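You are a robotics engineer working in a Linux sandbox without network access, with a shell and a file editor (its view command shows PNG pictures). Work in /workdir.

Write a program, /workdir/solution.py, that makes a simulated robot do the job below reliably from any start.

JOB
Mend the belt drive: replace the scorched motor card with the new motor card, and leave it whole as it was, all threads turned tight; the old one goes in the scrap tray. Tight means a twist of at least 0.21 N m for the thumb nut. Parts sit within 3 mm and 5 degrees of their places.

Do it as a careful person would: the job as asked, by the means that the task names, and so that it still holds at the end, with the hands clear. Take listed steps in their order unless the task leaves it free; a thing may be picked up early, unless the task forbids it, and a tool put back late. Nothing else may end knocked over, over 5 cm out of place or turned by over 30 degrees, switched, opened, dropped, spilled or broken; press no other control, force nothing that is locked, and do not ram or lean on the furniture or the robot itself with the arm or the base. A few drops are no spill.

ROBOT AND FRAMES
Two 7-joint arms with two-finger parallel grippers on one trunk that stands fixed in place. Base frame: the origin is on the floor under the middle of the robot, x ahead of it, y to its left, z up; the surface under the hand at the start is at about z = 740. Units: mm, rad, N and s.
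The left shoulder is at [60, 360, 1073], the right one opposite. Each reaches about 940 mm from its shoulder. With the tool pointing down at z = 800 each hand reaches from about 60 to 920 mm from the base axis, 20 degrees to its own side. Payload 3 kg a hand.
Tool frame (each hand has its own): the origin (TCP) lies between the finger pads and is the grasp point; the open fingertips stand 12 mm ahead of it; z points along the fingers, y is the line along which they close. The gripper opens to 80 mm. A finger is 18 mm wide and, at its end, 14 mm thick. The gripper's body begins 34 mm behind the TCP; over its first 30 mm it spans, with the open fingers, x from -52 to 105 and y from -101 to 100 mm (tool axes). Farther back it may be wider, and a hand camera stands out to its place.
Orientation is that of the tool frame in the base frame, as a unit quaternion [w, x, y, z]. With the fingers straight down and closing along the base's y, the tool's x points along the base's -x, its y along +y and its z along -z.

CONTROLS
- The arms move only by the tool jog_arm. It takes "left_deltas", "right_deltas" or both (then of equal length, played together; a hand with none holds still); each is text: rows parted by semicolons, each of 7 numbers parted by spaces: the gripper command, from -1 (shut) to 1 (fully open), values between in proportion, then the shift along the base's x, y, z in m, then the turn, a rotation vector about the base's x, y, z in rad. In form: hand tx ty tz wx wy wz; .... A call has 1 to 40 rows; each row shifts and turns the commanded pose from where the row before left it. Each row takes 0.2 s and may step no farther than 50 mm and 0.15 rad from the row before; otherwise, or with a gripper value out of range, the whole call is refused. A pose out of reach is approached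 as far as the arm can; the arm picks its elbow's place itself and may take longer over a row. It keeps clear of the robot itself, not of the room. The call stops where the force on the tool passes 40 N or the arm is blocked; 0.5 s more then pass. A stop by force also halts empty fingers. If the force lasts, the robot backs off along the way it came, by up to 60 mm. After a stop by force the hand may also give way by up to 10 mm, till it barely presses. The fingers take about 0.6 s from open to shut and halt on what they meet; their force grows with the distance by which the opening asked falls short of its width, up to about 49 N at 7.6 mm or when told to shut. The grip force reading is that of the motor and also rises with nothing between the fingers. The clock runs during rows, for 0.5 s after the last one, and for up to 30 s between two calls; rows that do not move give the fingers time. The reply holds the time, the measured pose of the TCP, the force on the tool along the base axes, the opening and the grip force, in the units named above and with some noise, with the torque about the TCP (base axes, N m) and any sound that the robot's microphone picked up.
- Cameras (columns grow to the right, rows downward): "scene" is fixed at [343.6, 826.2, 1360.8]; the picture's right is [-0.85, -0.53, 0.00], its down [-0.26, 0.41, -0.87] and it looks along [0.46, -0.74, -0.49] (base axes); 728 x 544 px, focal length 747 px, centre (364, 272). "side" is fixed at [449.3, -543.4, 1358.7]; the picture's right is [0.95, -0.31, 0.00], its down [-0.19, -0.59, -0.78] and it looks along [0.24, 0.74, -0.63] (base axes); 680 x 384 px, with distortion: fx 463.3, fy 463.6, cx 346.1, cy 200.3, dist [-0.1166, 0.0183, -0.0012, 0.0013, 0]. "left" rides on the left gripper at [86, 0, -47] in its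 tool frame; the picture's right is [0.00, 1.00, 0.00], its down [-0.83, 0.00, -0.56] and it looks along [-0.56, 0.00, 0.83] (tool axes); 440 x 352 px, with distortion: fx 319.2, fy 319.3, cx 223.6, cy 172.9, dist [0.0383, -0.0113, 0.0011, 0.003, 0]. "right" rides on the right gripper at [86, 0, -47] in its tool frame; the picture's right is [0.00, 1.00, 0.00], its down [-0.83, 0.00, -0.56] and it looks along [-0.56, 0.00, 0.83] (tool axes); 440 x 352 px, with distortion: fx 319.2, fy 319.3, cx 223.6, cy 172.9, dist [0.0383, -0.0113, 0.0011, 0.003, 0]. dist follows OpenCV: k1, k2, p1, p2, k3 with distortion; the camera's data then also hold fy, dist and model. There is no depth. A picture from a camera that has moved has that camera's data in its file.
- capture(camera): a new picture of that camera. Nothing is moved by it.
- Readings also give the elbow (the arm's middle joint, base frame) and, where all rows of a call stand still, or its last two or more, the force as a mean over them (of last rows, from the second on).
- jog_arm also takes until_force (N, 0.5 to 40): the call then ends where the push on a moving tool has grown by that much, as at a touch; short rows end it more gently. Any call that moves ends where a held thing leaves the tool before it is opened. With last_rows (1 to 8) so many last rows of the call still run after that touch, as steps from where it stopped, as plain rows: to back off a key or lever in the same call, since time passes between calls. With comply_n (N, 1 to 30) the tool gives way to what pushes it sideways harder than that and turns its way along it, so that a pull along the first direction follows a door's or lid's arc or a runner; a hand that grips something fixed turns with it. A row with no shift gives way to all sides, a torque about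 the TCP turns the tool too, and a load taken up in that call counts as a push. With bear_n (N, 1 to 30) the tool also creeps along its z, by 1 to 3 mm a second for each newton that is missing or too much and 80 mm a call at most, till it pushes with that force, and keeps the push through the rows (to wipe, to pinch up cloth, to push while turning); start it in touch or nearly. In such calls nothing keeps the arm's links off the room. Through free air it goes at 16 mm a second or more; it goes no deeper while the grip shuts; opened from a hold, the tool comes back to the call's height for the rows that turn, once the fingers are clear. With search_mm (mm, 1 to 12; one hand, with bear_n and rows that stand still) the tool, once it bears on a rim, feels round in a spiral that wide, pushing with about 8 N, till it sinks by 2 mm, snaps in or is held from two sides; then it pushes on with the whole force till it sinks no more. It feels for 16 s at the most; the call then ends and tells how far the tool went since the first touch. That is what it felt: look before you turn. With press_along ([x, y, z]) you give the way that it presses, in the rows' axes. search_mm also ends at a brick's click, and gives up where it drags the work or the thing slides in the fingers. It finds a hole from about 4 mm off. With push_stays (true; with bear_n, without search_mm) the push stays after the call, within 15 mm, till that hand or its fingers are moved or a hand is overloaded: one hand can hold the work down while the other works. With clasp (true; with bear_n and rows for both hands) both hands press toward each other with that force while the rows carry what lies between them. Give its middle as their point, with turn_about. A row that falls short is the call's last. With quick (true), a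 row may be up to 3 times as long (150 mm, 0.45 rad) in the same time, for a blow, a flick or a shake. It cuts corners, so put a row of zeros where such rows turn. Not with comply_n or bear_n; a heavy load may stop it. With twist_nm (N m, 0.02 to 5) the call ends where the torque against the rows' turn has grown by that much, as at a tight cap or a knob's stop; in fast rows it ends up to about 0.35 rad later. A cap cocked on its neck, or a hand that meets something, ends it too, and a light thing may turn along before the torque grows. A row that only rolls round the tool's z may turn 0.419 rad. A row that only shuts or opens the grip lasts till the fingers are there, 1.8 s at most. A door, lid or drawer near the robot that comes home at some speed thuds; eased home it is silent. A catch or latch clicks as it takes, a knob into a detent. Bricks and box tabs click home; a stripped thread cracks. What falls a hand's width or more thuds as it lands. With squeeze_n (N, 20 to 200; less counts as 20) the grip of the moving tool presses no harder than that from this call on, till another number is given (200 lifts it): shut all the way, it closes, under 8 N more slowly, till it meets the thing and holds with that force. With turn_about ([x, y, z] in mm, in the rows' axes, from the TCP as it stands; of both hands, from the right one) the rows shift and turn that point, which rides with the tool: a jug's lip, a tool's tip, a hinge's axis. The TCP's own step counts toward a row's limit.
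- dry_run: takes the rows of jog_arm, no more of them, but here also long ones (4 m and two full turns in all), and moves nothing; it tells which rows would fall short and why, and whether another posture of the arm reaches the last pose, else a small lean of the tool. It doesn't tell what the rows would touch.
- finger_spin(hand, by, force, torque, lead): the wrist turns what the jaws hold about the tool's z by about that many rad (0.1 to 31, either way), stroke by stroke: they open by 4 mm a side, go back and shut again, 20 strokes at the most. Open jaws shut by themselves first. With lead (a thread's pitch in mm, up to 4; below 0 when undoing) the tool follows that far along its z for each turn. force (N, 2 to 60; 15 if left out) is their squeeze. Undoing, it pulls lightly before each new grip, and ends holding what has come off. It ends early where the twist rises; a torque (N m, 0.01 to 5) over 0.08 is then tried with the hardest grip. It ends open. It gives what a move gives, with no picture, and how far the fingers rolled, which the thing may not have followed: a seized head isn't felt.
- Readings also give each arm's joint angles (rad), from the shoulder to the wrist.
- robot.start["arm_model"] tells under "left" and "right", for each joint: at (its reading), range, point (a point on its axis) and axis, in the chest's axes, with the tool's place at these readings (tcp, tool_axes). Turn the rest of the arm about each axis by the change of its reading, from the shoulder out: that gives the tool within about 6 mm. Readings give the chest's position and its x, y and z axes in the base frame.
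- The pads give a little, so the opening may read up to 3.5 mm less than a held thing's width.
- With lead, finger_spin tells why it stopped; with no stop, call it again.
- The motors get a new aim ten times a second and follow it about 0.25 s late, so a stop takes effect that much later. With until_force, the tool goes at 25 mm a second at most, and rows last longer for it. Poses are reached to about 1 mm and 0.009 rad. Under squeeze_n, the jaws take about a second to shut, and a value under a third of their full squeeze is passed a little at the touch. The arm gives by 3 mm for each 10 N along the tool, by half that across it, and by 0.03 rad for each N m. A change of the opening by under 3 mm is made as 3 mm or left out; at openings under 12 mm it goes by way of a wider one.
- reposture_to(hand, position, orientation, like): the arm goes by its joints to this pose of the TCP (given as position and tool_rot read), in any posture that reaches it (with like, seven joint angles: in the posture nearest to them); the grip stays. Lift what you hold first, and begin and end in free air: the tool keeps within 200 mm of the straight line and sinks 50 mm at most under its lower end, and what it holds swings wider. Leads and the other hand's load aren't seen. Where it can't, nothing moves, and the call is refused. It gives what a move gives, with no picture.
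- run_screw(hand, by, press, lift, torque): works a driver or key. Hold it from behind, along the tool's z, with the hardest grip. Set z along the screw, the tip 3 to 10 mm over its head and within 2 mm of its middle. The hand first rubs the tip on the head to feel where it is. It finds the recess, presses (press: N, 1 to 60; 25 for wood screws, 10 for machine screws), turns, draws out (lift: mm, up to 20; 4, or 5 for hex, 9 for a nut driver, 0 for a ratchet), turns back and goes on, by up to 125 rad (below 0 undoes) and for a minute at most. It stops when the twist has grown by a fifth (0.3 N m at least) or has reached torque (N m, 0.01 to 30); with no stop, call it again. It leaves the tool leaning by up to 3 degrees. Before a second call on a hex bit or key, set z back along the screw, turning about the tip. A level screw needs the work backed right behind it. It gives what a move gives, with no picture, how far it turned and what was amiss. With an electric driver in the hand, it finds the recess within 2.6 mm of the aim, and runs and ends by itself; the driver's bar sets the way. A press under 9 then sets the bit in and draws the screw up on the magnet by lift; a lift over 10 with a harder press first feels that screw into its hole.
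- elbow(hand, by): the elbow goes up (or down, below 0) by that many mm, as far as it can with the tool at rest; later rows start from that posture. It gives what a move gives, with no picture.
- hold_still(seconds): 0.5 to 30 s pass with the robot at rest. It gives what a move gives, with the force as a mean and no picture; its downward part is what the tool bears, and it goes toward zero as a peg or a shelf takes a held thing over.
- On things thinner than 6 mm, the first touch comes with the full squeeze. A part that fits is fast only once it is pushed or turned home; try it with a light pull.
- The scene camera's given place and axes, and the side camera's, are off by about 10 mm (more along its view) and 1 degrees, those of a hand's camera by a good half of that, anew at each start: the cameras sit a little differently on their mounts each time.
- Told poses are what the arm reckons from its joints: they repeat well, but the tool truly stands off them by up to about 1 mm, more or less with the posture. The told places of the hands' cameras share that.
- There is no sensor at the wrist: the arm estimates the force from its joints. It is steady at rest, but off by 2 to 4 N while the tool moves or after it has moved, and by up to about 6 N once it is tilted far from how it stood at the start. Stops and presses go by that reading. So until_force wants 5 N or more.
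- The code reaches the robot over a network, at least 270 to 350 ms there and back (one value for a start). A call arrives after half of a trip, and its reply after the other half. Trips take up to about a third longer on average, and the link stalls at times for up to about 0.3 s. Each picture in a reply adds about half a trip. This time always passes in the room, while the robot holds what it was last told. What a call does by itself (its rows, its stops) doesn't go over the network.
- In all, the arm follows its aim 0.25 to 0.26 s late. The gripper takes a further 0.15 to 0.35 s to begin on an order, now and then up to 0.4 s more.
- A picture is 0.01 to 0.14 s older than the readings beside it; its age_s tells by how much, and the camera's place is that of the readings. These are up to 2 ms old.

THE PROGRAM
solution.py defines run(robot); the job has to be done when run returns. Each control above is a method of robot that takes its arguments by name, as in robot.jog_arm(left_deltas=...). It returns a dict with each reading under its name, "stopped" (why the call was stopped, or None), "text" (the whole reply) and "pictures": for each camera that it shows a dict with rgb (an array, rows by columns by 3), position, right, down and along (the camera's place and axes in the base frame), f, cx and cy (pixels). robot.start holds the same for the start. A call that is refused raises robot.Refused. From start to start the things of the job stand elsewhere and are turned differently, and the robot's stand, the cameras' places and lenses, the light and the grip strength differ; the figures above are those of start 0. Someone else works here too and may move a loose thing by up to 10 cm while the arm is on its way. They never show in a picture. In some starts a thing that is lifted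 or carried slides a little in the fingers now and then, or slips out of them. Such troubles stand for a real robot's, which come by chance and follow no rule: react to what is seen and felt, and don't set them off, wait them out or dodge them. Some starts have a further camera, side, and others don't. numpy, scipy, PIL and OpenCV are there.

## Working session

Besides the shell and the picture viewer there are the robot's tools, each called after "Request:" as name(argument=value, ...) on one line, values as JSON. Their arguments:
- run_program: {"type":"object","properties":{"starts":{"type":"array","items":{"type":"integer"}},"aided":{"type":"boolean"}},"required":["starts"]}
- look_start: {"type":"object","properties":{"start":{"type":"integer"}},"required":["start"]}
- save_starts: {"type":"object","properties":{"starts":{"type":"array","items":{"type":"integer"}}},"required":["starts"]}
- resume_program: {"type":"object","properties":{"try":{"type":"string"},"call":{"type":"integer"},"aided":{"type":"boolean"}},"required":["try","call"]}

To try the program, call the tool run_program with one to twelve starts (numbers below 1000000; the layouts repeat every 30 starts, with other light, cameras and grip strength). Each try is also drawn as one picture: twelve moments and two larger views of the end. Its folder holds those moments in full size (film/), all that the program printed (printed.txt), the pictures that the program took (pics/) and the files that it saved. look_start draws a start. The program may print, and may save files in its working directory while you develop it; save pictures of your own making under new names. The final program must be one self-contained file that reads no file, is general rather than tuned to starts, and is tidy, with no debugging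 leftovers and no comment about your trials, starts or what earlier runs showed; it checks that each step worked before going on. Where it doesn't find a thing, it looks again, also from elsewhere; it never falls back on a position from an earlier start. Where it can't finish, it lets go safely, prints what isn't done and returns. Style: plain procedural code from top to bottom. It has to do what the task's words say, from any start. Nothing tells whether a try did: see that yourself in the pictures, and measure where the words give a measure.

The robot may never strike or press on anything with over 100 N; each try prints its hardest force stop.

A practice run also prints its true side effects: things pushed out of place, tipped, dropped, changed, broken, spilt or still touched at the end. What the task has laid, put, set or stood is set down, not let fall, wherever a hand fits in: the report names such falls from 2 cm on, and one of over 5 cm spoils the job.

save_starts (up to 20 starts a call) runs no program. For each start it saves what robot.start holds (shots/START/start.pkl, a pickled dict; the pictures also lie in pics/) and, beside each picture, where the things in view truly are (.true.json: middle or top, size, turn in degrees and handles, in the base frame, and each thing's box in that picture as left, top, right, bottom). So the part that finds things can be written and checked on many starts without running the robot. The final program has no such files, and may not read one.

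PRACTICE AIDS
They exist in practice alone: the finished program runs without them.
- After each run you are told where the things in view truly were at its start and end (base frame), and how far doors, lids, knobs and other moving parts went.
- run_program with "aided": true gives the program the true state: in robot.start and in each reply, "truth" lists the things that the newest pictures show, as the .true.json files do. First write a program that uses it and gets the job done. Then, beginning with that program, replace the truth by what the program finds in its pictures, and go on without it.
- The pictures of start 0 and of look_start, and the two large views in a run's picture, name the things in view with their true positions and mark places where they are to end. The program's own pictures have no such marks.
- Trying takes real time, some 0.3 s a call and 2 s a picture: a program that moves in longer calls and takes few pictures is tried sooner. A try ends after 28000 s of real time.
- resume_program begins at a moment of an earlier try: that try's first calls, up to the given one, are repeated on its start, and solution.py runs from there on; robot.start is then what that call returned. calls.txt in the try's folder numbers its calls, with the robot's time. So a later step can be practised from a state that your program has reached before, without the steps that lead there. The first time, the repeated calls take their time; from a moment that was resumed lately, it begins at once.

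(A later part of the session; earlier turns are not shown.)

View /workdir/runs/021_start36/film.png

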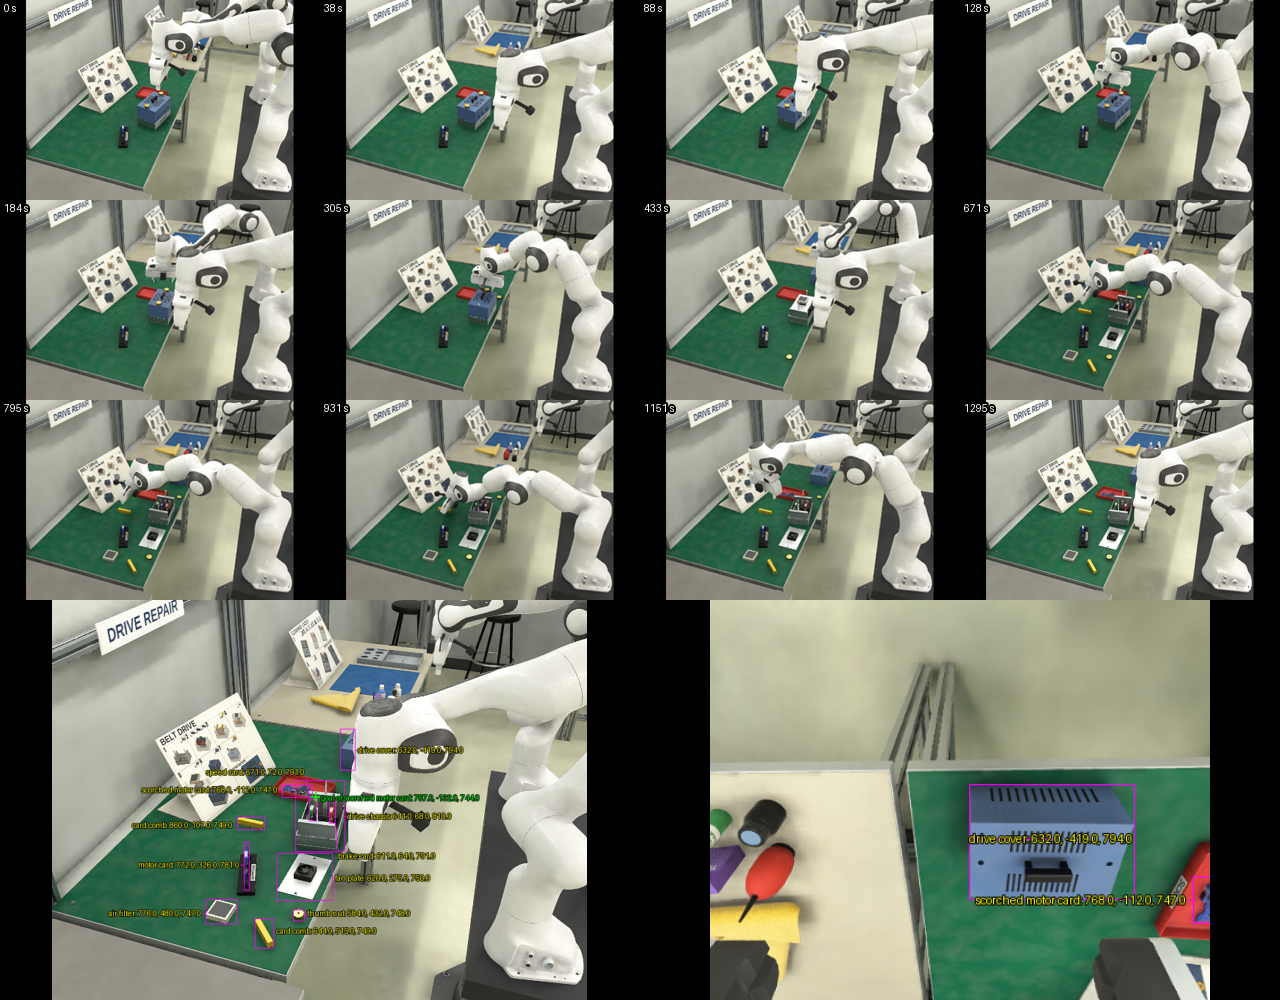

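```bash
cd /workdir && wc -l src/*.py && ls dev runs | head -120
```

```text
  173 src/a_geom.py
  106 src/b_parts.py
  315 src/c_vision.py
  210 src/d_motion.py
  247 src/e_plan.py
  214 src/f_handle.py
  251 src/g_rescue.py
  356 src/h_job.py
 1872 total
dev:
base.py
build.sh
cal0.pkl
ctx.sh
e1.py
e10.py
e2.py
e3.py
e4.py
e5.py
e6.py
e7.py
e8.py
e9.py
geo.py
lay.py
lay2.py
lg.sh
maps.pkl
mock.py
mock_extra.py
mont.py
mv.py
off.py
s1.py
s2.py
s3.py
s4.py
s5.py
s6.py
s7.py
s8.py
s9.py
slides.py
src_bak1
src_bak2
src_bak3
src_bak4
t1.py
t2.py
t3.py
t4.py
t5.py
t6.py
topd.py
u1.py
u2.py
u3.py
u4.py
u5.py
u6.py
vis.py
wrap.py

runs:
003_start0
004_start0
005_start0
005_start9
006_start0
008_start0
009_start0
010_start0
011_start0
012_start0
013_start31
013_start32
013_start33
013_start34
013_start35
013_start37
013_start38
013_start41
013_start42
013_start51
013_start52
013_start59
014_start0
014_start35
014_start37
014_start41
014_start52
014_start59
015_start59
016_start0
016_start35
016_start37
016_start41
016_start52
016_start59
017_start0
017_start32
017_start34
017_start35
017_start37
017_start41
017_start52
017_start59
018_start0
019_start0
020_start0
021_start36
021_start40
021_start43
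021_start44
021_start45
021_start46
021_start47
021_start48
021_start49
021_start50
021_start53
021_start54
```

```bash
cd /workdir && cat src/a_geom.py src/b_parts.py
```

```text
from contextlib import suppress
from itertools import islice, product

import cv2
import numpy as np
from scipy.spatial.transform import Rotation

# ---------------------------------------------------------------- frames (4 x 4, mm, degrees)


def frame(x=0.0, y=0.0, z=0.0, yaw=0.0, pitch=0.0, roll=0.0):
    T = np.eye(4)
    T[:3, :3] = Rotation.from_euler('ZYX', [yaw, pitch, roll], degrees=True).as_matrix()
    T[:3, 3] = x, y, z
    return T


def nudge(v):
    """The frame of a shift v[:3] and a rotation vector v[3:] in degrees."""
    T = np.eye(4)
    T[:3, :3] = cv2.Rodrigues(np.radians(np.asarray(v[3:6], float)))[0]
    T[:3, 3] = v[:3]
    return T


def inv(T):
    out = np.eye(4)
    out[:3, :3] = T[:3, :3].T
    out[:3, 3] = -T[:3, :3].T @ T[:3, 3]
    return out


def unit(vector):
    return vector / max(np.linalg.norm(vector), 1e-9)


def apply(T, points):
    return np.asarray(points, float) @ T[:3, :3].T + T[:3, 3]


def moved(T, x=0.0, y=0.0, z=0.0):
    return frame(x, y, z) @ T


def at_height(T, z):
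    return moved(T, z=z - T[2, 3])


def turned(T, rotation):
    """T turned about its own origin by a rotation vector in the base's axes."""
    return frame(*T[:3, 3]) @ nudge([0, 0, 0, *rotation]) @ frame(*-T[:3, 3]) @ T


def yaw_of(T):
    return np.degrees(np.arctan2(T[1, 0], T[0, 0]))


def tilt_of(T):
    return np.degrees(np.arccos(np.clip(T[2, 2], -1, 1)))


def wrap(angle, period=360.0):
    return (angle + period / 2) % period - period / 2


def turn_between(A, B):
    return np.degrees(Rotation.from_matrix(B[:3, :3] @ A[:3, :3].T).as_rotvec())


def gap(A, B):
    """How far two frames lie apart, in mm and in degrees."""
    return np.linalg.norm(A[:3, 3] - B[:3, 3]), np.linalg.norm(turn_between(A, B))


def fingers_down(x=0.0, y=0.0, z=0.0, yaw=0.0, pitch=0.0):
    """A tool frame that points down. A positive pitch lifts the hand's camera."""
    return frame(x, y, z, yaw, pitch) @ np.diag([-1.0, 1.0, -1.0, 1.0])


# ---------------------------------------------------------------- solid models

OTHER, GREEN, STEEL, BLUE, YELLOW, DARK, LIGHT, RED = range(8)


def prism(outline, low, high, colour, edges=True):
    outline = np.asarray(outline, float)
    n = len(outline)
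    side = np.roll(outline, -1, 0) - outline
    normals = np.c_[side[:, 1], -side[:, 0], np.zeros(n)] / np.linalg.norm(side, axis=1)[:, None]
    normals = np.r_[normals, [[0, 0, -1], [0, 0, 1]]]
    corners = np.r_[np.c_[outline, np.full(n, low)], np.c_[outline, np.full(n, high)]]
    offsets = (normals @ corners.T).max(1)
    return dict(corners=corners, normals=normals, offsets=offsets, colour=colour, edges=edges,
                flat=high - low < 0.1)


def box(x, y, length, width, low, high, colour, edges=True):
    signs = np.array([[-1, -1], [1, -1], [1, 1], [-1, 1]])
    return prism([x, y] + signs * [length / 2, width / 2], low, high, colour, edges)


def cylinder(x, y, diameter, low, high, colour, edges=True):
    a = np.arange(20) * np.pi / 10
    return prism([x, y] + np.c_[np.cos(a), np.sin(a)] * diameter * 0.503, low, high, colour, edges)


def shifted(solids, x=0.0, y=0.0, z=0.0):
    return [dict(s, corners=s['corners'] + [x, y, z], offsets=s['offsets'] + s['normals'] @ [x, y, z])
            for s in solids]


def model(solids, spacing=3.0):
    """Solids with points sampled along their edges; seams within one colour are left out."""
    rows = []
    for s in solids:
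        n = len(s['corners']) // 2
        for i in range(n if s['edges'] else 0):
            j = (i + 1) % n
            lines = [(n + i, n + j, i, n + 1)]
            if not s['flat']:
                lines += [(i, j, i, n), (j, n + j, i, j)]
            for a, b, face_a, face_b in lines:
                start, run = s['corners'][a], s['corners'][b] - s['corners'][a]
                length = np.linalg.norm(run)
                count = max(1, int(length / spacing))
                normal_a, normal_b = s['normals'][face_a], s['normals'][face_b]
                points = start + np.outer((np.arange(count) + 0.5) / count, run)
                seam = np.zeros(count, bool)
                for other in solids:
                    if other is not s and other['colour'] == s['colour'] and not s['flat']:
                        for step in (normal_a - normal_b, normal_b - normal_a):
                            depth = (points + 0.1 * step) @ other['normals'].T - other['offsets']
                            seam |= (depth < 0).all(1)
                outward = normal_a if s['flat'] else normal_a + normal_b
                if s['flat']:
                    normal_a = normal_b
                kind = s['flat'] or normal_a @ normal_b < 0.7, s['flat'], s['colour']
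                rows += [np.r_[p, run / length, normal_a, normal_b, outward, kind] for p in points[~seam]]
    rows = np.array(rows)
    return dict(solids=solids, points=rows[:, :3], tangents=rows[:, 3:6], normal_a=rows[:, 6:9],
                normal_b=rows[:, 9:12], outward=rows[:, 12:15], sharp=rows[:, 15] > 0, mark=rows[:, 16] > 0,
                colour=rows[:, 17], corners=np.concatenate([s['corners'] for s in solids]))


def centre_of(shape, T):
    return apply(T, (shape['corners'].min(0) + shape['corners'].max(0)) / 2)


def lowest(shape, T):
    return apply(T, shape['corners'])[:, 2].min()


def laid_at(shape, T, x, y, z):
    """The shape, turned as in T, with its centre over x, y and its lowest point at the height z."""
    return moved(T, *([x, y] - centre_of(shape, T)[:2]), z - lowest(shape, T))


def hidden(points, eye, solids):
    """Which of the points the solids hide from the eye."""
    result = np.zeros(len(points), bool)
    for s in solids:
        if s['flat']:
            continue
        room = s['offsets'] - 0.15 - s['normals'] @ eye
        rate = (points - eye) @ s['normals'].T
        rate = np.where(np.abs(rate) < 1e-9, 1e-9, rate)
        t = room / rate
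        enter = np.where(rate < 0, t, 0).max(1)
        leave = np.where(rate > 0, t, 1).min(1)
        result |= np.maximum(enter, 0) < np.minimum(leave, 1)
    return result


# ---------------------------------------------------------------- the parts, each with z = 0 at its foot

TABLE = 740.0
HEIGHT_DOUBT = 0.3
STUD_X, STUD_TOP = 77.0, 141.0
COVER_Z, NUT_Z, PLATE_Z, FILTER_Z, COMB_Z, CARD_Z = 48.0, 130.0, 92.0, 109.0, 64.0, 15.0
COMB_X, HOLDER_Z = 42.0, 5.0


def card_solids(colour):
    tops = [box(x, 0, length, 2.2, 53.4, 58.6, colour) for x, length in ((-59, 19), (0, 69), (59, 19))]
    return [box(0, 0, 137, 2.2, 0, 53.5, colour), box(0, 0, 32, 10, 57.4, 72.4, colour)] + tops


NUT = [cylinder(0, 0, 28, 4, 16.3, YELLOW), cylinder(0, 0, 6, 17, 17, DARK)]
NUT_BOSS = [cylinder(0, 0, 14, 0.3, 4, YELLOW), cylinder(0, 0, 6, 0, 0.3, DARK)]
COVER = [box(0, 0, 180, 122, 0, 82, STEEL), box(0, 0, 50, 14, 96, 108, DARK, False),
         box(0, 0, 46, 8, 82, 96, DARK, False)]
COVER += [box(7 * i, y, 3, 32, 82.05, 82.05, DARK) for i in range(-6, 7) for y in (-33.5, 33.5)]
FILTER = [box(0, 0, 58, 58, 0, 14, LIGHT), box(0, 0, 48, 48, 14.05, 14.05, DARK)]
PLATE = [box(0, 0, 170, 100, 0, 2.3, LIGHT), box(0, 0, 50, 50, 2.3, 20.6, DARK)]
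COMB = [box(0, 0, 14, 84, 0.2, 19.3, YELLOW)]
COMB_SLITS = [box(0, y, width, slit, 0, depth, YELLOW)
              for y in (-30, 0, 30) for width, slit, depth in ((14, 5.5, 0.2), (14.6, 3, 9.5))]
CARD = card_solids(BLUE)
HOLDER = [box(0, 0, 160, 48, 0, 11, DARK), box(0, -16, 71, 12.4, 11.05, 11.05, LIGHT)]
HOLDER += [box(x, 0, 14, 16, 11, 24, DARK, False) for x in (-59, 59)]
TRAY = [box(0, 0, 184, 114, 0, 4, RED, False)] + [box(x, 0, 3, 104, 0, 25, RED) for x in (-93.5, 93.5)]
TRAY += [box(0, y, 174, 3, 0, 25, RED) for y in (-58.5, 58.5)]
BASE = [box(0, 0, 180, 122, 0, 48, LIGHT)]
CLOSED = BASE + shifted(COVER, z=COVER_Z) + shifted(NUT, -STUD_X, 0, NUT_Z) + shifted(NUT, STUD_X, 0, NUT_Z)
CHASSIS = [box(0, y, 180, 2.7, 0, 46, LIGHT) for y in (-59.65, 59.65)]
CHASSIS += [box(x, 0, 14.6, 109.4, 46, PLATE_Z, LIGHT) for x in (-77.4, 77.4)]
CHASSIS += shifted(card_solids(RED), 0, -30, CARD_Z) + shifted(card_solids(GREEN), 0, 30, CARD_Z)

STUDS = [cylinder(x, 0, 5.8, PLATE_Z, STUD_TOP, LIGHT) for x in (-STUD_X, STUD_X)]
HAND = [box(-8.5, 0, 87, 202, -130, -34, LIGHT), box(70, 0, 70, 50, -80, -34, DARK),
        box(0, 0, 120, 120, -270, -130, LIGHT)]


def part(name, solids, colours, underside=(), **traits):
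    """A thing of the job.

    Grip is the tool's frame in the part's, seat the part's frame in the drive's. From entry above its seat the part
    is guided in, and unpressed it rests that much above it. Smaller shifts in the fingers than blur cannot be seen,
    and of a glossy part, which mirrors the bench, only how far it has sunk.
    Once it has fallen, it may lie in any of its postures, and is taken by a handle: a point, an axis and a width.
    """
    plain = dict(period=180, squeeze=200, hands=('left', 'right'), rests=0.0, blur=0.0, glossy=False,
                 postures=[frame()])
    return dict(plain, name=name, shape=model(solids), all_round=model(solids + list(underside)), colours=colours,
                pose=None, on=None, fallen=False, barred=[]) | traits


def rolled(*angles):
    return [frame(roll=angle) for angle in angles]


X, Y, Z = np.eye(3)
drive = part('drive', CLOSED, [STEEL], grip=fingers_down(z=148), opening=40, width=13.8)
holder = part('card holder', HOLDER + shifted(CARD, z=HOLDER_Z), [BLUE])
tray = part('scrap tray', TRAY, [RED])
nuts = [part('thumb nut', NUT, [YELLOW], NUT_BOSS, period=15, grip=fingers_down(z=15), opening=42, width=26.7,
             blur=2.5, glossy=True, on=drive, seat=frame(x, 0, NUT_Z), entry=15, rests=6.0, hands=('left',),
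             postures=rolled(0, 90, -90, 180), handles=[(10 * Z, X, 26.7)])
        for x in (-STUD_X, STUD_X)]
cover = part('cover', COVER, [STEEL], grip=fingers_down(z=100), opening=40, width=13.8,
             on=drive, seat=frame(z=COVER_Z), entry=53, handles=[(102 * Z, Y, 13.8), (102 * Z, X, 49.7)])
air_filter = part('air filter', FILTER, [LIGHT, DARK], period=90, grip=fingers_down(z=13), opening=76, width=57.5,
                  squeeze=25, on=drive, seat=frame(z=FILTER_Z), entry=10,
                  postures=rolled(0, 90, -90), handles=[(7 * Z, X, 57.5)])
plate = part('fan plate', PLATE, [LIGHT, DARK], grip=fingers_down(z=17), opening=70, width=49.7,
             on=drive, seat=frame(z=PLATE_Z), entry=54, handles=[(13 * Z, Y, 49.7), (13 * Z, X, 49.7)])
combs = [part('card comb', COMB, [YELLOW], COMB_SLITS, grip=fingers_down(0, -19, 23, -90, 22), opening=19, width=13.2,
              on=drive, seat=frame(x, 0, COMB_Z), entry=15,
              postures=rolled(0, 90, -90, 180) + [frame(pitch=90), frame(pitch=-90)],
              handles=[(y * Y + 10 * Z, axis, width) for y in (0, 19, 36) for axis, width in ((X, 13.2), (Z, 18.8))])
         for x in (-COMB_X, COMB_X)]
old_card, new_card = (part(name, CARD, [BLUE], grip=fingers_down(z=67, pitch=10), opening=16, width=9.5, blur=2.5,
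                           on=on, seat=frame(z=CARD_Z), entry=82, rests=5.7,
                           postures=rolled(0, 86, -86), handles=[(65 * Z, X, 31.5), (65 * Z, Y, 9.5)])
                      for name, on in (('scorched card', drive), ('new card', holder)))
CASING = nuts + [cover, air_filter, plate] + combs
PARKING_ORDER = [cover, plate] + nuts + combs + [air_filter]
THINGS = CASING + [old_card, new_card, drive, holder, tray]


def rest_on(thing, carrier):
    """Notes that the thing is now in the drive, in the holder or (None) on its own, and how these look for it."""
    thing['on'] = carrier
    closed = cover['on'] is drive
    solids = BASE + STUDS if closed else CHASSIS + STUDS
    for t in nuts + [cover] if closed else THINGS:
        if t['on'] is drive:
            solids = solids + shifted(t['shape']['solids'], *t['seat'][:3, 3])
    drive['shape'] = model(solids)
    stocked = new_card['on'] is holder
    holder.update(shape=model(HOLDER + shifted(CARD, z=HOLDER_Z) * stocked), colours=[BLUE if stocked else DARK])


def whereabouts(thing):
    if thing['on'] is None:
        return thing['pose']
    return thing['on']['pose'] @ (thing['seat'] if thing['on'] is drive else frame(z=HOLDER_Z))
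```

```bash
cd /workdir && cat src/d_motion.py src/e_plan.py
```

```text
# ---------------------------------------------------------------- moving the arms

SIDE = {'left': 1, 'right': -1}
REACH = 708.0
CLEAR_HEIGHT = 910.0
link = {}
jaws = {'left': 80, 'right': 80}
held = {'left': None, 'right': None}


class Setback(Exception):
    """A step did not go as it should have."""


def reading(hand, name):
    return link['reading'][f'{hand}_{name}']


def pose_of(hand):
    w, x, y, z = reading(hand, 'tool_rot')
    T = frame(*reading(hand, 'position'))
    T[:3, :3] = Rotation.from_quat([x, y, z, w]).as_matrix()
    return T


def shoulder(hand):
    return np.array([60.0, 360.0 * SIDE[hand], 1073.0])


def bearing(hand, point):
    x, y = np.asarray(point)[:2] - shoulder(hand)[:2]
    return np.degrees(np.arctan2(y, x))


def attitude(hand, T):
    """The tool's lean from straight down, as a rotation vector, and its heading, unwound as the wrist has it."""
    lean = unit(np.cross([0, 0, -1], T[:3, 2])) * (180 - tilt_of(T))
    middle = bearing(hand, T[:3, 3]) - 45 * SIDE[hand]
    return lean, middle + wrap(yaw_of(nudge([0, 0, 0, *-lean]) @ T) + 180 - middle)


def spare_reach(hand, T):
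    """How many mm the arm could stretch beyond T; below zero where it does not get there."""
    wrist = T[:3, 3] - 207 * T[:3, 2] - shoulder(hand)
    along = wrist @ T[:3, 2]
    stretch = np.hypot(along, np.linalg.norm(wrist - along * T[:3, 2]) - 88)
    twist = attitude(hand, T)[1] - bearing(hand, T[:3, 3]) + 45 * SIDE[hand]
    return REACH - stretch if stretch > 330 and abs(twist) < 152 else -1000.0


def send(hand, steps, **options):
    """Plays steps of (opening, tool frame) from the present pose. Returns why the arm stopped, if it did."""
    aim = pose_of(hand)
    for first in range(0, len(steps), 40):
        rows = []
        for jaws[hand], T in steps[first:first + 40]:
            shift = np.round(T[:3, 3] - aim[:3, 3], 1)
            turn = np.round(np.radians(turn_between(aim, T)), 3)
            aim = moved(turned(aim, np.degrees(turn)), *shift)
            rows.append(' '.join(f'{v:.4f}' for v in (jaws[hand] / 40 - 1, *shift / 1000, *turn)))
        link['reading'] = link['robot'].jog_arm(**{f'{hand}_deltas': '; '.join(rows)}, **options)
        if link['reading']['stopped']:
            return link['reading']['stopped']
    return None


def route(hand, stations, pace=45.0, opening=None):
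    """Steps from the present pose through the stations, easing in and out of each."""
    A, opening = pose_of(hand), jaws[hand] if opening is None else opening
    steps = [] if opening == jaws[hand] else [(opening, A)]
    for B in stations:
        (lean_a, yaw_a), (lean_b, yaw_b) = attitude(hand, A), attitude(hand, B)
        turn = np.hypot(np.linalg.norm(lean_b - lean_a), yaw_b - yaw_a)
        count = int(max(gap(A, B)[0] / pace, turn / min(pace / 3, 7.5))) + 1
        weights = np.minimum(np.minimum(np.arange(count + 1), np.arange(count, -1, -1)) + 0.5, 1)
        for t in np.cumsum(weights) / weights.sum() if count > 1 else [1.0]:
            T = fingers_down(*(1 - t) * A[:3, 3] + t * B[:3, 3], (1 - t) * yaw_a + t * yaw_b)
            steps.append((opening, turned(T, (1 - t) * lean_a + t * lean_b)))
        A = B
    return steps


def hand_over(hand):
    """Notes that the hand no longer holds its load, which is now on the bench below it. Returns the load."""
    hold, held[hand] = held[hand], None
    thing, T = hold['thing'], pose_of(hand) @ hold['grasp']
    thing['pose'] = frame(*centre_of(thing['shape'], T)[:2], TABLE, yaw_of(T))
    return thing


def check_hold(hand):
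    if held[hand] and reading(hand, 'width') < held[hand]['width'] - 4:
        thing = hand_over(hand)
        thing['fallen'] = True
        raise Setback(f"the {thing['name']} slipped out of the fingers")


def go(hand, *stations, pace=45.0, opening=None, slack=10.0):
    """Moves through free air, and makes sure that the hand arrived."""
    stopped = send(hand, route(hand, stations, pace, opening))
    check_hold(hand)
    if stopped:
        raise Setback(f'the {hand} arm was stopped on its way')
    here = pose_of(hand)
    if gap(here, stations[-1])[0] > slack or gap(here, stations[-1])[1] > 5:
        send(hand, route(hand, [moved(here, *(here - stations[-1])[:3, 3])]))
        raise Setback(f'the {hand} arm fell short')


def clear_height(hand, T):
    """The height at which the hand, held as in T, and its load pass over everything on the bench."""
    points = [[0, 0, 25]] + [c for s in HAND for c in s['corners']]
    if held[hand]:
        points += list(apply(held[hand]['grasp'], held[hand]['thing']['shape']['corners']))
    return CLEAR_HEIGHT + T[2, 3] - apply(T, points)[:, 2].min()


def idle_pose(hand):
    return fingers_down(400, 520 * SIDE[hand], 1100)


def unwind(hand):
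    """High over the bench, brings the arm back to its plain posture."""
    here = pose_of(hand)
    go(hand, at_height(here, max(here[2, 3], 1020)), slack=60)
    T = idle_pose(hand)
    x, y, z, w = Rotation.from_matrix(T[:3, :3]).as_quat().tolist()
    side = float(np.radians(bearing(hand, T[:3, 3])))
    link['reading'] = link['robot'].reposture_to(hand=hand, position=T[:3, 3].tolist(), orientation=[w, x, y, z],
                                                 like=[side, -0.4, 0, 2.3, 0, 1.2, side])


def travel(hand, T, opening=None):
    """Up to a height that clears the work, across, and down to T; the other hand makes way first."""
    other = 'left' if hand == 'right' else 'right'
    if gap(T, idle_pose(hand))[0] > 1 and gap(pose_of(other), idle_pose(other))[0] > 30:
        travel(other, idle_pose(other))
    if abs(reading(hand, 'joint angles')[2]) > 1.3 and not held[hand]:
        unwind(hand)
    here, pace = pose_of(hand), 35 if held[hand] else 45
    if np.linalg.norm((T - here)[:2, 3]) < 12 and gap(here, T)[1] < 10:
        return go(hand, T, pace=pace, opening=opening)
    height = max(clear_height(hand, here), clear_height(hand, T))
    if here[2, 3] < height - 3 and opening not in (None, jaws[hand]):
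        go(hand, at_height(here, height))
    stations = [at_height(S, height) for S in (pose_of(hand), T) if S[2, 3] < height - 3]
    return go(hand, *stations, T, pace=pace, opening=opening)


def settle(hand, T, within=0.8):
    """Steers the measured pose onto T, always from above, so that the joints' play lies as it will further down."""
    go(hand, T, pace=25)
    for _ in range(3):
        if np.linalg.norm((pose_of(hand) - T)[:2, 3]) < within and gap(pose_of(hand), T)[1] < within:
            break
        go(hand, moved(T, z=6), T, pace=6.5)


def feel(hand, rise, force=6.0, pace=5.0):
    """Moves slowly up or down until something pushes back. Tells whether something did."""
    stopped = send(hand, route(hand, [moved(pose_of(hand), z=rise)], pace), until_force=force)
    check_hold(hand)
    return bool(stopped)


def sink(hand, z, slack):
    """Feels gently down to the height z. Tells whether the hand came within slack of it."""
    for pace in (1.6, 0.8):
        feel(hand, z - pose_of(hand)[2, 3], pace=pace)
        if pose_of(hand)[2, 3] < z + slack:
            return True
    return False


def set_jaws(hand, opening, **options):
    send(hand, [(opening, pose_of(hand))], **options)
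    return reading(hand, 'width')


def roll_steps(start, opening, angle, most=23.0):
    """Steps that roll the tool by the angle, anticlockwise seen from above."""
    count = int(abs(angle) / most) + 1
    return [(opening, start @ frame(yaw=-angle * t)) for t in np.arange(1, count + 1) / count]


def wrist_angle(hand):
    return np.degrees(reading(hand, 'joint angles')[6])


def photograph(hand, mask_load=True):
    picture = link['robot'].capture(camera=hand)['pictures'][hand]
    return make_view(hand, picture, reading(hand, 'width'), held[hand] if mask_load else None)


def view_from(hand, T):
    travel(hand, T, None if held[hand] else 80)
    return photograph(hand)


def viewpoint(hand, point, distance, turn=0.0):
    """A tool frame from which the camera looks at the point, leaning outward as far as the reach asks."""
    side = bearing(hand, point)
    for farther, lean in product((0, 60, 120, 200), range(0, 50, 5)):
        T = frame(yaw=side) @ frame(pitch=-lean) @ fingers_down(yaw=turn, pitch=10)
        T = moved(T, *(point - apply(T @ MOUNT, [0, 0, distance + farther])))
        if spare_reach(hand, T) > 8 and T[2, 3] > clear_height(hand, T) - 30:
            return T
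    raise Setback(f'the {hand} hand cannot look there')


# ---------------------------------------------------------------- a map of the bench, and plans made on it

CELL = 4.0
GRID = np.stack(np.meshgrid(np.arange(380, 1200, CELL), np.arange(-660, 900, CELL), TABLE, indexing='ij'), -1)[:, :, 0]
bare, strange = np.zeros((2, *GRID.shape[:2]), bool)


def cells(points):
    at = np.round((points[..., :2] - GRID[0, 0, :2]) / CELL).astype(int)
    return np.clip(at[..., 0], 0, bare.shape[0] - 1), np.clip(at[..., 1], 0, bare.shape[1] - 1)


def grown(image, margin):
    size = 2 * int(round(margin / CELL)) + 1
    return cv2.dilate(image.astype(np.float32), cv2.getStructuringElement(cv2.MORPH_ELLIPSE, (size, size)))


def chart(view, things):
    """Notes where the picture shows the bare bench, and where it shows something other than these things."""
    seen = apply(inv(camera(view)), GRID)
    uv = pixels(view, seen)
    ok = open_to_view(view, uv, 3) & (seen[..., 2] > 50)
    known = np.any([render(view, t['shape'], inv(camera(view)) @ t['pose']) < 255 for t in things], 0)
    known = cv2.dilate(known.astype(np.uint8), np.ones((21, 21), np.uint8)) > 0
    column, row = np.round(uv[ok]).astype(int).T
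    green = view['colours'][row, column] == GREEN
    bare[ok] |= green
    strange[ok] |= ~green & ~known[row, column]
    for t in things:
        bare[grown(footprint(t['shape']['solids'], t['pose']), 16) > 0] = True


def footprint(solids, T):
    mask = np.zeros(bare.shape, np.uint8)
    rows, columns = cells(apply(T, np.concatenate([s['corners'] for s in solids])))
    return cv2.fillConvexPoly(mask, cv2.convexHull(np.c_[columns, rows].astype(np.int32)), 1) > 0


def relief(placed):
    """Heights over the bench with these (solids, pose) on it. What is not known is taken to rise steeply."""
    behind_edge = GRID[..., 0] > GRID[bare][:, 0].min() + 40
    heights = np.minimum(np.cumsum(strange & ~bare & behind_edge, 0) * 3 * CELL, 270) * (strange & ~bare)
    for solids, T in placed:
        for s in solids:
            heights = np.maximum(heights, footprint([s], T) * (apply(T, s['corners'])[:, 2].max() - TABLE))
    return heights


def lattice(solids, spacing=14.0):
    """Points that fill the solids' boxes."""
    boxes = [(s['corners'].min(0), s['corners'].max(0)) for s in solids]
    axes = [[np.linspace(a, b, int((b - a) / spacing) + 2) for a, b in zip(*ends)] for ends in boxes]
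    return np.concatenate([np.stack(np.meshgrid(*a), -1).reshape(-1, 3) for a in axes])


def fingers(opening):
    return box(0, 0, 18, opening + 28, -12, 12, DARK)


HAND_POINTS = lattice(HAND)
FOREARM = np.array(list(product(range(-40, 250, 20), range(-110, 111, 20))))


def above(points, heights):
    return (points[:, 2] - TABLE > heights[cells(points)] + 5).all()


def hand_clear(T, heights):
    return above(apply(T, HAND_POINTS), heights)


def hand_fits(hand, T, heights, spare=4.0):
    """Whether the arm reaches T with the hand, the wrist and the forearm clear of everything."""
    if spare_reach(hand, T) <= spare or not hand_clear(T, heights):
        return False
    behind = T[:3, 3] - 207 * T[:3, 2]
    hinge = unit(np.cross(T[:3, 2], shoulder(hand) - behind))
    wrist = behind + 88 * np.cross(hinge, T[:3, 2])
    return above(wrist - 56 * Z + FOREARM @ [unit(shoulder(hand) - wrist), hinge], heights)


def on_bench(but=None):
    return [t for t in THINGS if t['on'] is None and t is not but and t is not old_card]


def standing(*things):
    return [(t['shape']['solids'], t['pose']) for t in things]


def grips(thing):
    return [thing['grip'], frame(yaw=180) @ thing['grip']]


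def between(A, B, t):
    return frame(*(1 - t) * A[:3, 3] + t * B[:3, 3], yaw_of(A) + t * wrap(yaw_of(B) - yaw_of(A)))


def plan_carry(start, end, others):
    """Stations along which the drive passes, just above the bench, without meeting anything."""
    blocked = (grown(relief(others), 8) > 0) & ~(grown(footprint(BASE, start) | footprint(BASE, end), 4) > 0)
    outline = lattice([box(0, 0, 180, 122, 0, 0, LIGHT)], 8)
    (x0, y0), (x1, y1) = start[:2, 3], end[:2, 3]
    ways = [[]] + [[frame(x + back, y, TABLE, yaw_of(T))] for back in (0, -40)
                   for x, y in ((x1, y0), (x0, y1), ((x0 + x1) / 2, (y0 + y1) / 2)) for T in (start, end)]
    for way in ways:
        stations = [start] + way + [end]
        poses = [between(A, B, t) for A, B in zip(stations, stations[1:]) for t in np.linspace(0, 1, 15)]
        if not any(blocked[cells(apply(T, outline))].any() for T in poses):
            return stations[1:]
    return None


def plan_laying(hand, grasp, heights):
    """The tool frame at which the held card leans with its foot on the tray's floor, and how far it slants."""
    choices = product((0, 8, 16, 24), (25, 32, 18), (0, 12, -12), (0, 15, -15), (0, 180), (0, 180), (1, -1))
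    for slant, lean, skew, along, side, flip, sign in choices:
        if (skew and along) or (sign < 0 and not slant):
            continue
        lift = 4 + 68.5 * np.sin(np.radians(slant))
        foot = tray['pose'] @ frame(yaw=side + skew) @ frame(along, 33, lift, roll=lean)
        T = foot @ frame(yaw=flip, pitch=sign * slant) @ inv(grasp)
        if hand_fits(hand, T, heights) and hand_clear(T @ frame(z=-30), heights):
            return T, slant
    return None, 90


def plan_scrapping(W):
    """The hand and grip that take the old card from the drive at W to the tray, with the laying and its slant."""
    heights = grown(relief([(CLOSED, W)] + standing(holder)), 16)
    plans = [(hand, grip, *plan_laying(hand, inv(grip), heights)) for hand, grip in zip(SIDE, grips(old_card))
             if spare_reach(hand, W @ old_card['seat'] @ grip) > 15]
    return min(plans, key=lambda plan: plan[3])


def pinch_on_tab():
    """A grip on the ends of the new card's tab, in the holder's frame, leaning only as far as the reach asks."""
    pinches = []
    for back, skew, lean in product((2, 5, 8), (0, 7, -7), range(20, 56, 5)):
        corner = 12 * np.cos(np.radians(lean)) + 9 * np.sin(np.radians(lean))
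        pinches.append(fingers_down(0, -back, HOLDER_Z + 60.5 + corner, 90 + skew, -lean))
    return max(pinches, key=lambda pinch: min(spare_reach('left', holder['pose'] @ pinch), 7))


def card_within_reach(H, heights, spare):
    return any(hand_fits('left', H @ frame(z=HOLDER_Z) @ grip, heights, spare) for grip in grips(new_card))


def plan_fetch(heights):
    """Where the holder has to stand for the new card to be taken from above."""
    H, pinch = holder['pose'], pinch_on_tab()
    if card_within_reach(H, heights, 8):
        return H
    outline = lattice(HOLDER[:1], 8)
    toward = wrap(bearing('left', H[:3, 3]) - yaw_of(H) - 90)
    headings = sorted((-15, -8, 0, 8, 15), key=lambda a: abs(a - toward))
    for distance, heading in product(range(30, 190, 10), headings):
        T = H @ frame(yaw=heading) @ frame(y=-distance) @ frame(yaw=-heading)
        if (card_within_reach(T, heights, 18) and not heights[cells(apply(T, outline))].any()
                and hand_clear(T @ pinch, heights) and hand_clear(H @ pinch, heights)):
            return T
    return None


def plan_push(home, heights):
    """Tool frames between which the open fingertips push the empty holder as near to home as the arm reaches."""
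    H, pushes = holder['pose'], []
    leans = [(90, -lean) for lean in (0, 12, 20)] + [(-90, lean) for lean in (12, 20)]
    for skew, (yaw, pitch) in product((0, 8, -8), leans):
        sine, cosine = abs(np.sin(np.radians(pitch))), np.cos(np.radians(pitch))
        pusher = frame(yaw=skew) @ fingers_down(0, -24 - 12 * sine - 9 * cosine, 2.5 + 12 * cosine + 9 * sine, yaw, pitch)
        start = H @ frame(y=-16) @ pusher
        for share in np.arange(1, 0.15, -0.05):
            end = between(H, home, share) @ pusher
            if hand_fits('left', start, heights) and hand_fits('left', end, heights):
                pushes.append((share, start, end))
                break
    return max(pushes, key=lambda push: push[0], default=(0, None, None))[1:]


def fill_bench(W, fetched, laying, margin, spread):
    """For each part a hand, a grip that also suits its seat in the drive at W, and a place on the bare bench."""
    placed, plans = [(CLOSED, W), (holder['shape']['solids'], fetched)] + standing(tray), []
    shadow = [dict(corners=apply(laying, s['corners']) * [1, 1, 0] + [0, 0, TABLE + 1]) for s in HAND]
    elbow_room = [([cylinder(0, 0, 120, 0, 1, OTHER)], fetched), (shadow, np.eye(4))]
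    ground = grown(~bare, 12) == 0
    places = GRID[::3, ::3][ground[::3, ::3]]
    places = places[np.argsort(places[:, 0] + spread * np.abs(places[:, 1] - W[1, 3]))]
    for thing in PARKING_ORDER:
        heights = relief(placed + elbow_room if thing is cover else placed)
        free, heights = ground & (grown(heights, margin) == 0), grown(heights, 14)
        options = ((hand, grip, T) for hand in thing['hands'] for grip in grips(thing)
                   if spare_reach(hand, W @ thing['seat'] @ grip) > 10
                   for T in free_poses(floor_space(thing, grip), places, free)
                   if hand_fits(hand, T @ grip, heights, 25))
        plans.append(next(options, None))
        if plans[-1] is None:
            return None
        _, grip, T = plans[-1]
        placed.append((thing['shape']['solids'] + floor_space(thing, grip), T))
    return plans


def plan_parking(W, fetched, laying, margins):
    """Fills the bench from the drive outward, or else from its ends inward, with the widest margin that fits."""
    tries = (fill_bench(W, fetched, laying, margin, spread) for margin in margins for spread in (0.3, -0.3))
    return next(filter(None, tries), None)


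def floor_space(thing, grip):
    """What the thing and the open fingers round it cover, as a low slab."""
    corners = np.r_[thing['shape']['corners'], apply(grip, fingers(thing['opening'])['corners'])]
    low, high = corners.min(0)[:2], corners.max(0)[:2]
    return [box(*(low + high) / 2, *(high - low), 0, 1, OTHER)]


def free_poses(solids, places, free, yaws=(-90, 0, -45, -135, 180, 45)):
    outline, places = lattice(solids, 10), places[free[cells(places)]]
    fits = [free[cells(places[:, None] + apply(frame(yaw=yaw), outline))].all(1) for yaw in yaws]
    return (frame(*places[i], yaws[k]) for i, k in np.argwhere(np.transpose(fits)))


def plan_work_spot():
    """A place for the drive within easy reach that leaves room for all the rest of the job."""
    ground = (grown(~bare, 12) == 0) & (grown(relief(standing(holder, tray)), 20) == 0)
    outline = lattice(BASE, 8)
    spots = []
    for y, yaw in product(range(-80, 300, 20), (-90, -70, -110)):
        row = (frame(x, y, TABLE, yaw) for x in range(560, 780, 8))
        spots += islice((W for W in row if ground[cells(apply(W, outline))].all()), 0, 9, 4)
    spots = [W for W in spots if all(spare_reach('left', W @ t['seat'] @ t['grip']) > 15 for t in nuts + [new_card])]
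    spots.sort(key=lambda W: W[0, 3] + 0.3 * abs(W[1, 3] - 40) + 2 * abs(yaw_of(W) + 90))
    best, least_slant = None, 90
    for margin in (16, 10):
        for W in spots:
            fetched = plan_fetch(grown(relief([(CLOSED, W)] + standing(tray)), margin))
            if fetched is None or plan_carry(drive['pose'], W, standing(holder, tray)) is None:
                continue
            laying, slant = plan_scrapping(W)[2:]
            if slant < least_slant and plan_parking(W, fetched, laying, [margin]):
                best, least_slant = W, slant
            if least_slant <= 8:
                break
        if best is not None:
            return best
    raise Setback('there is no room on the bench to work on the drive')
```

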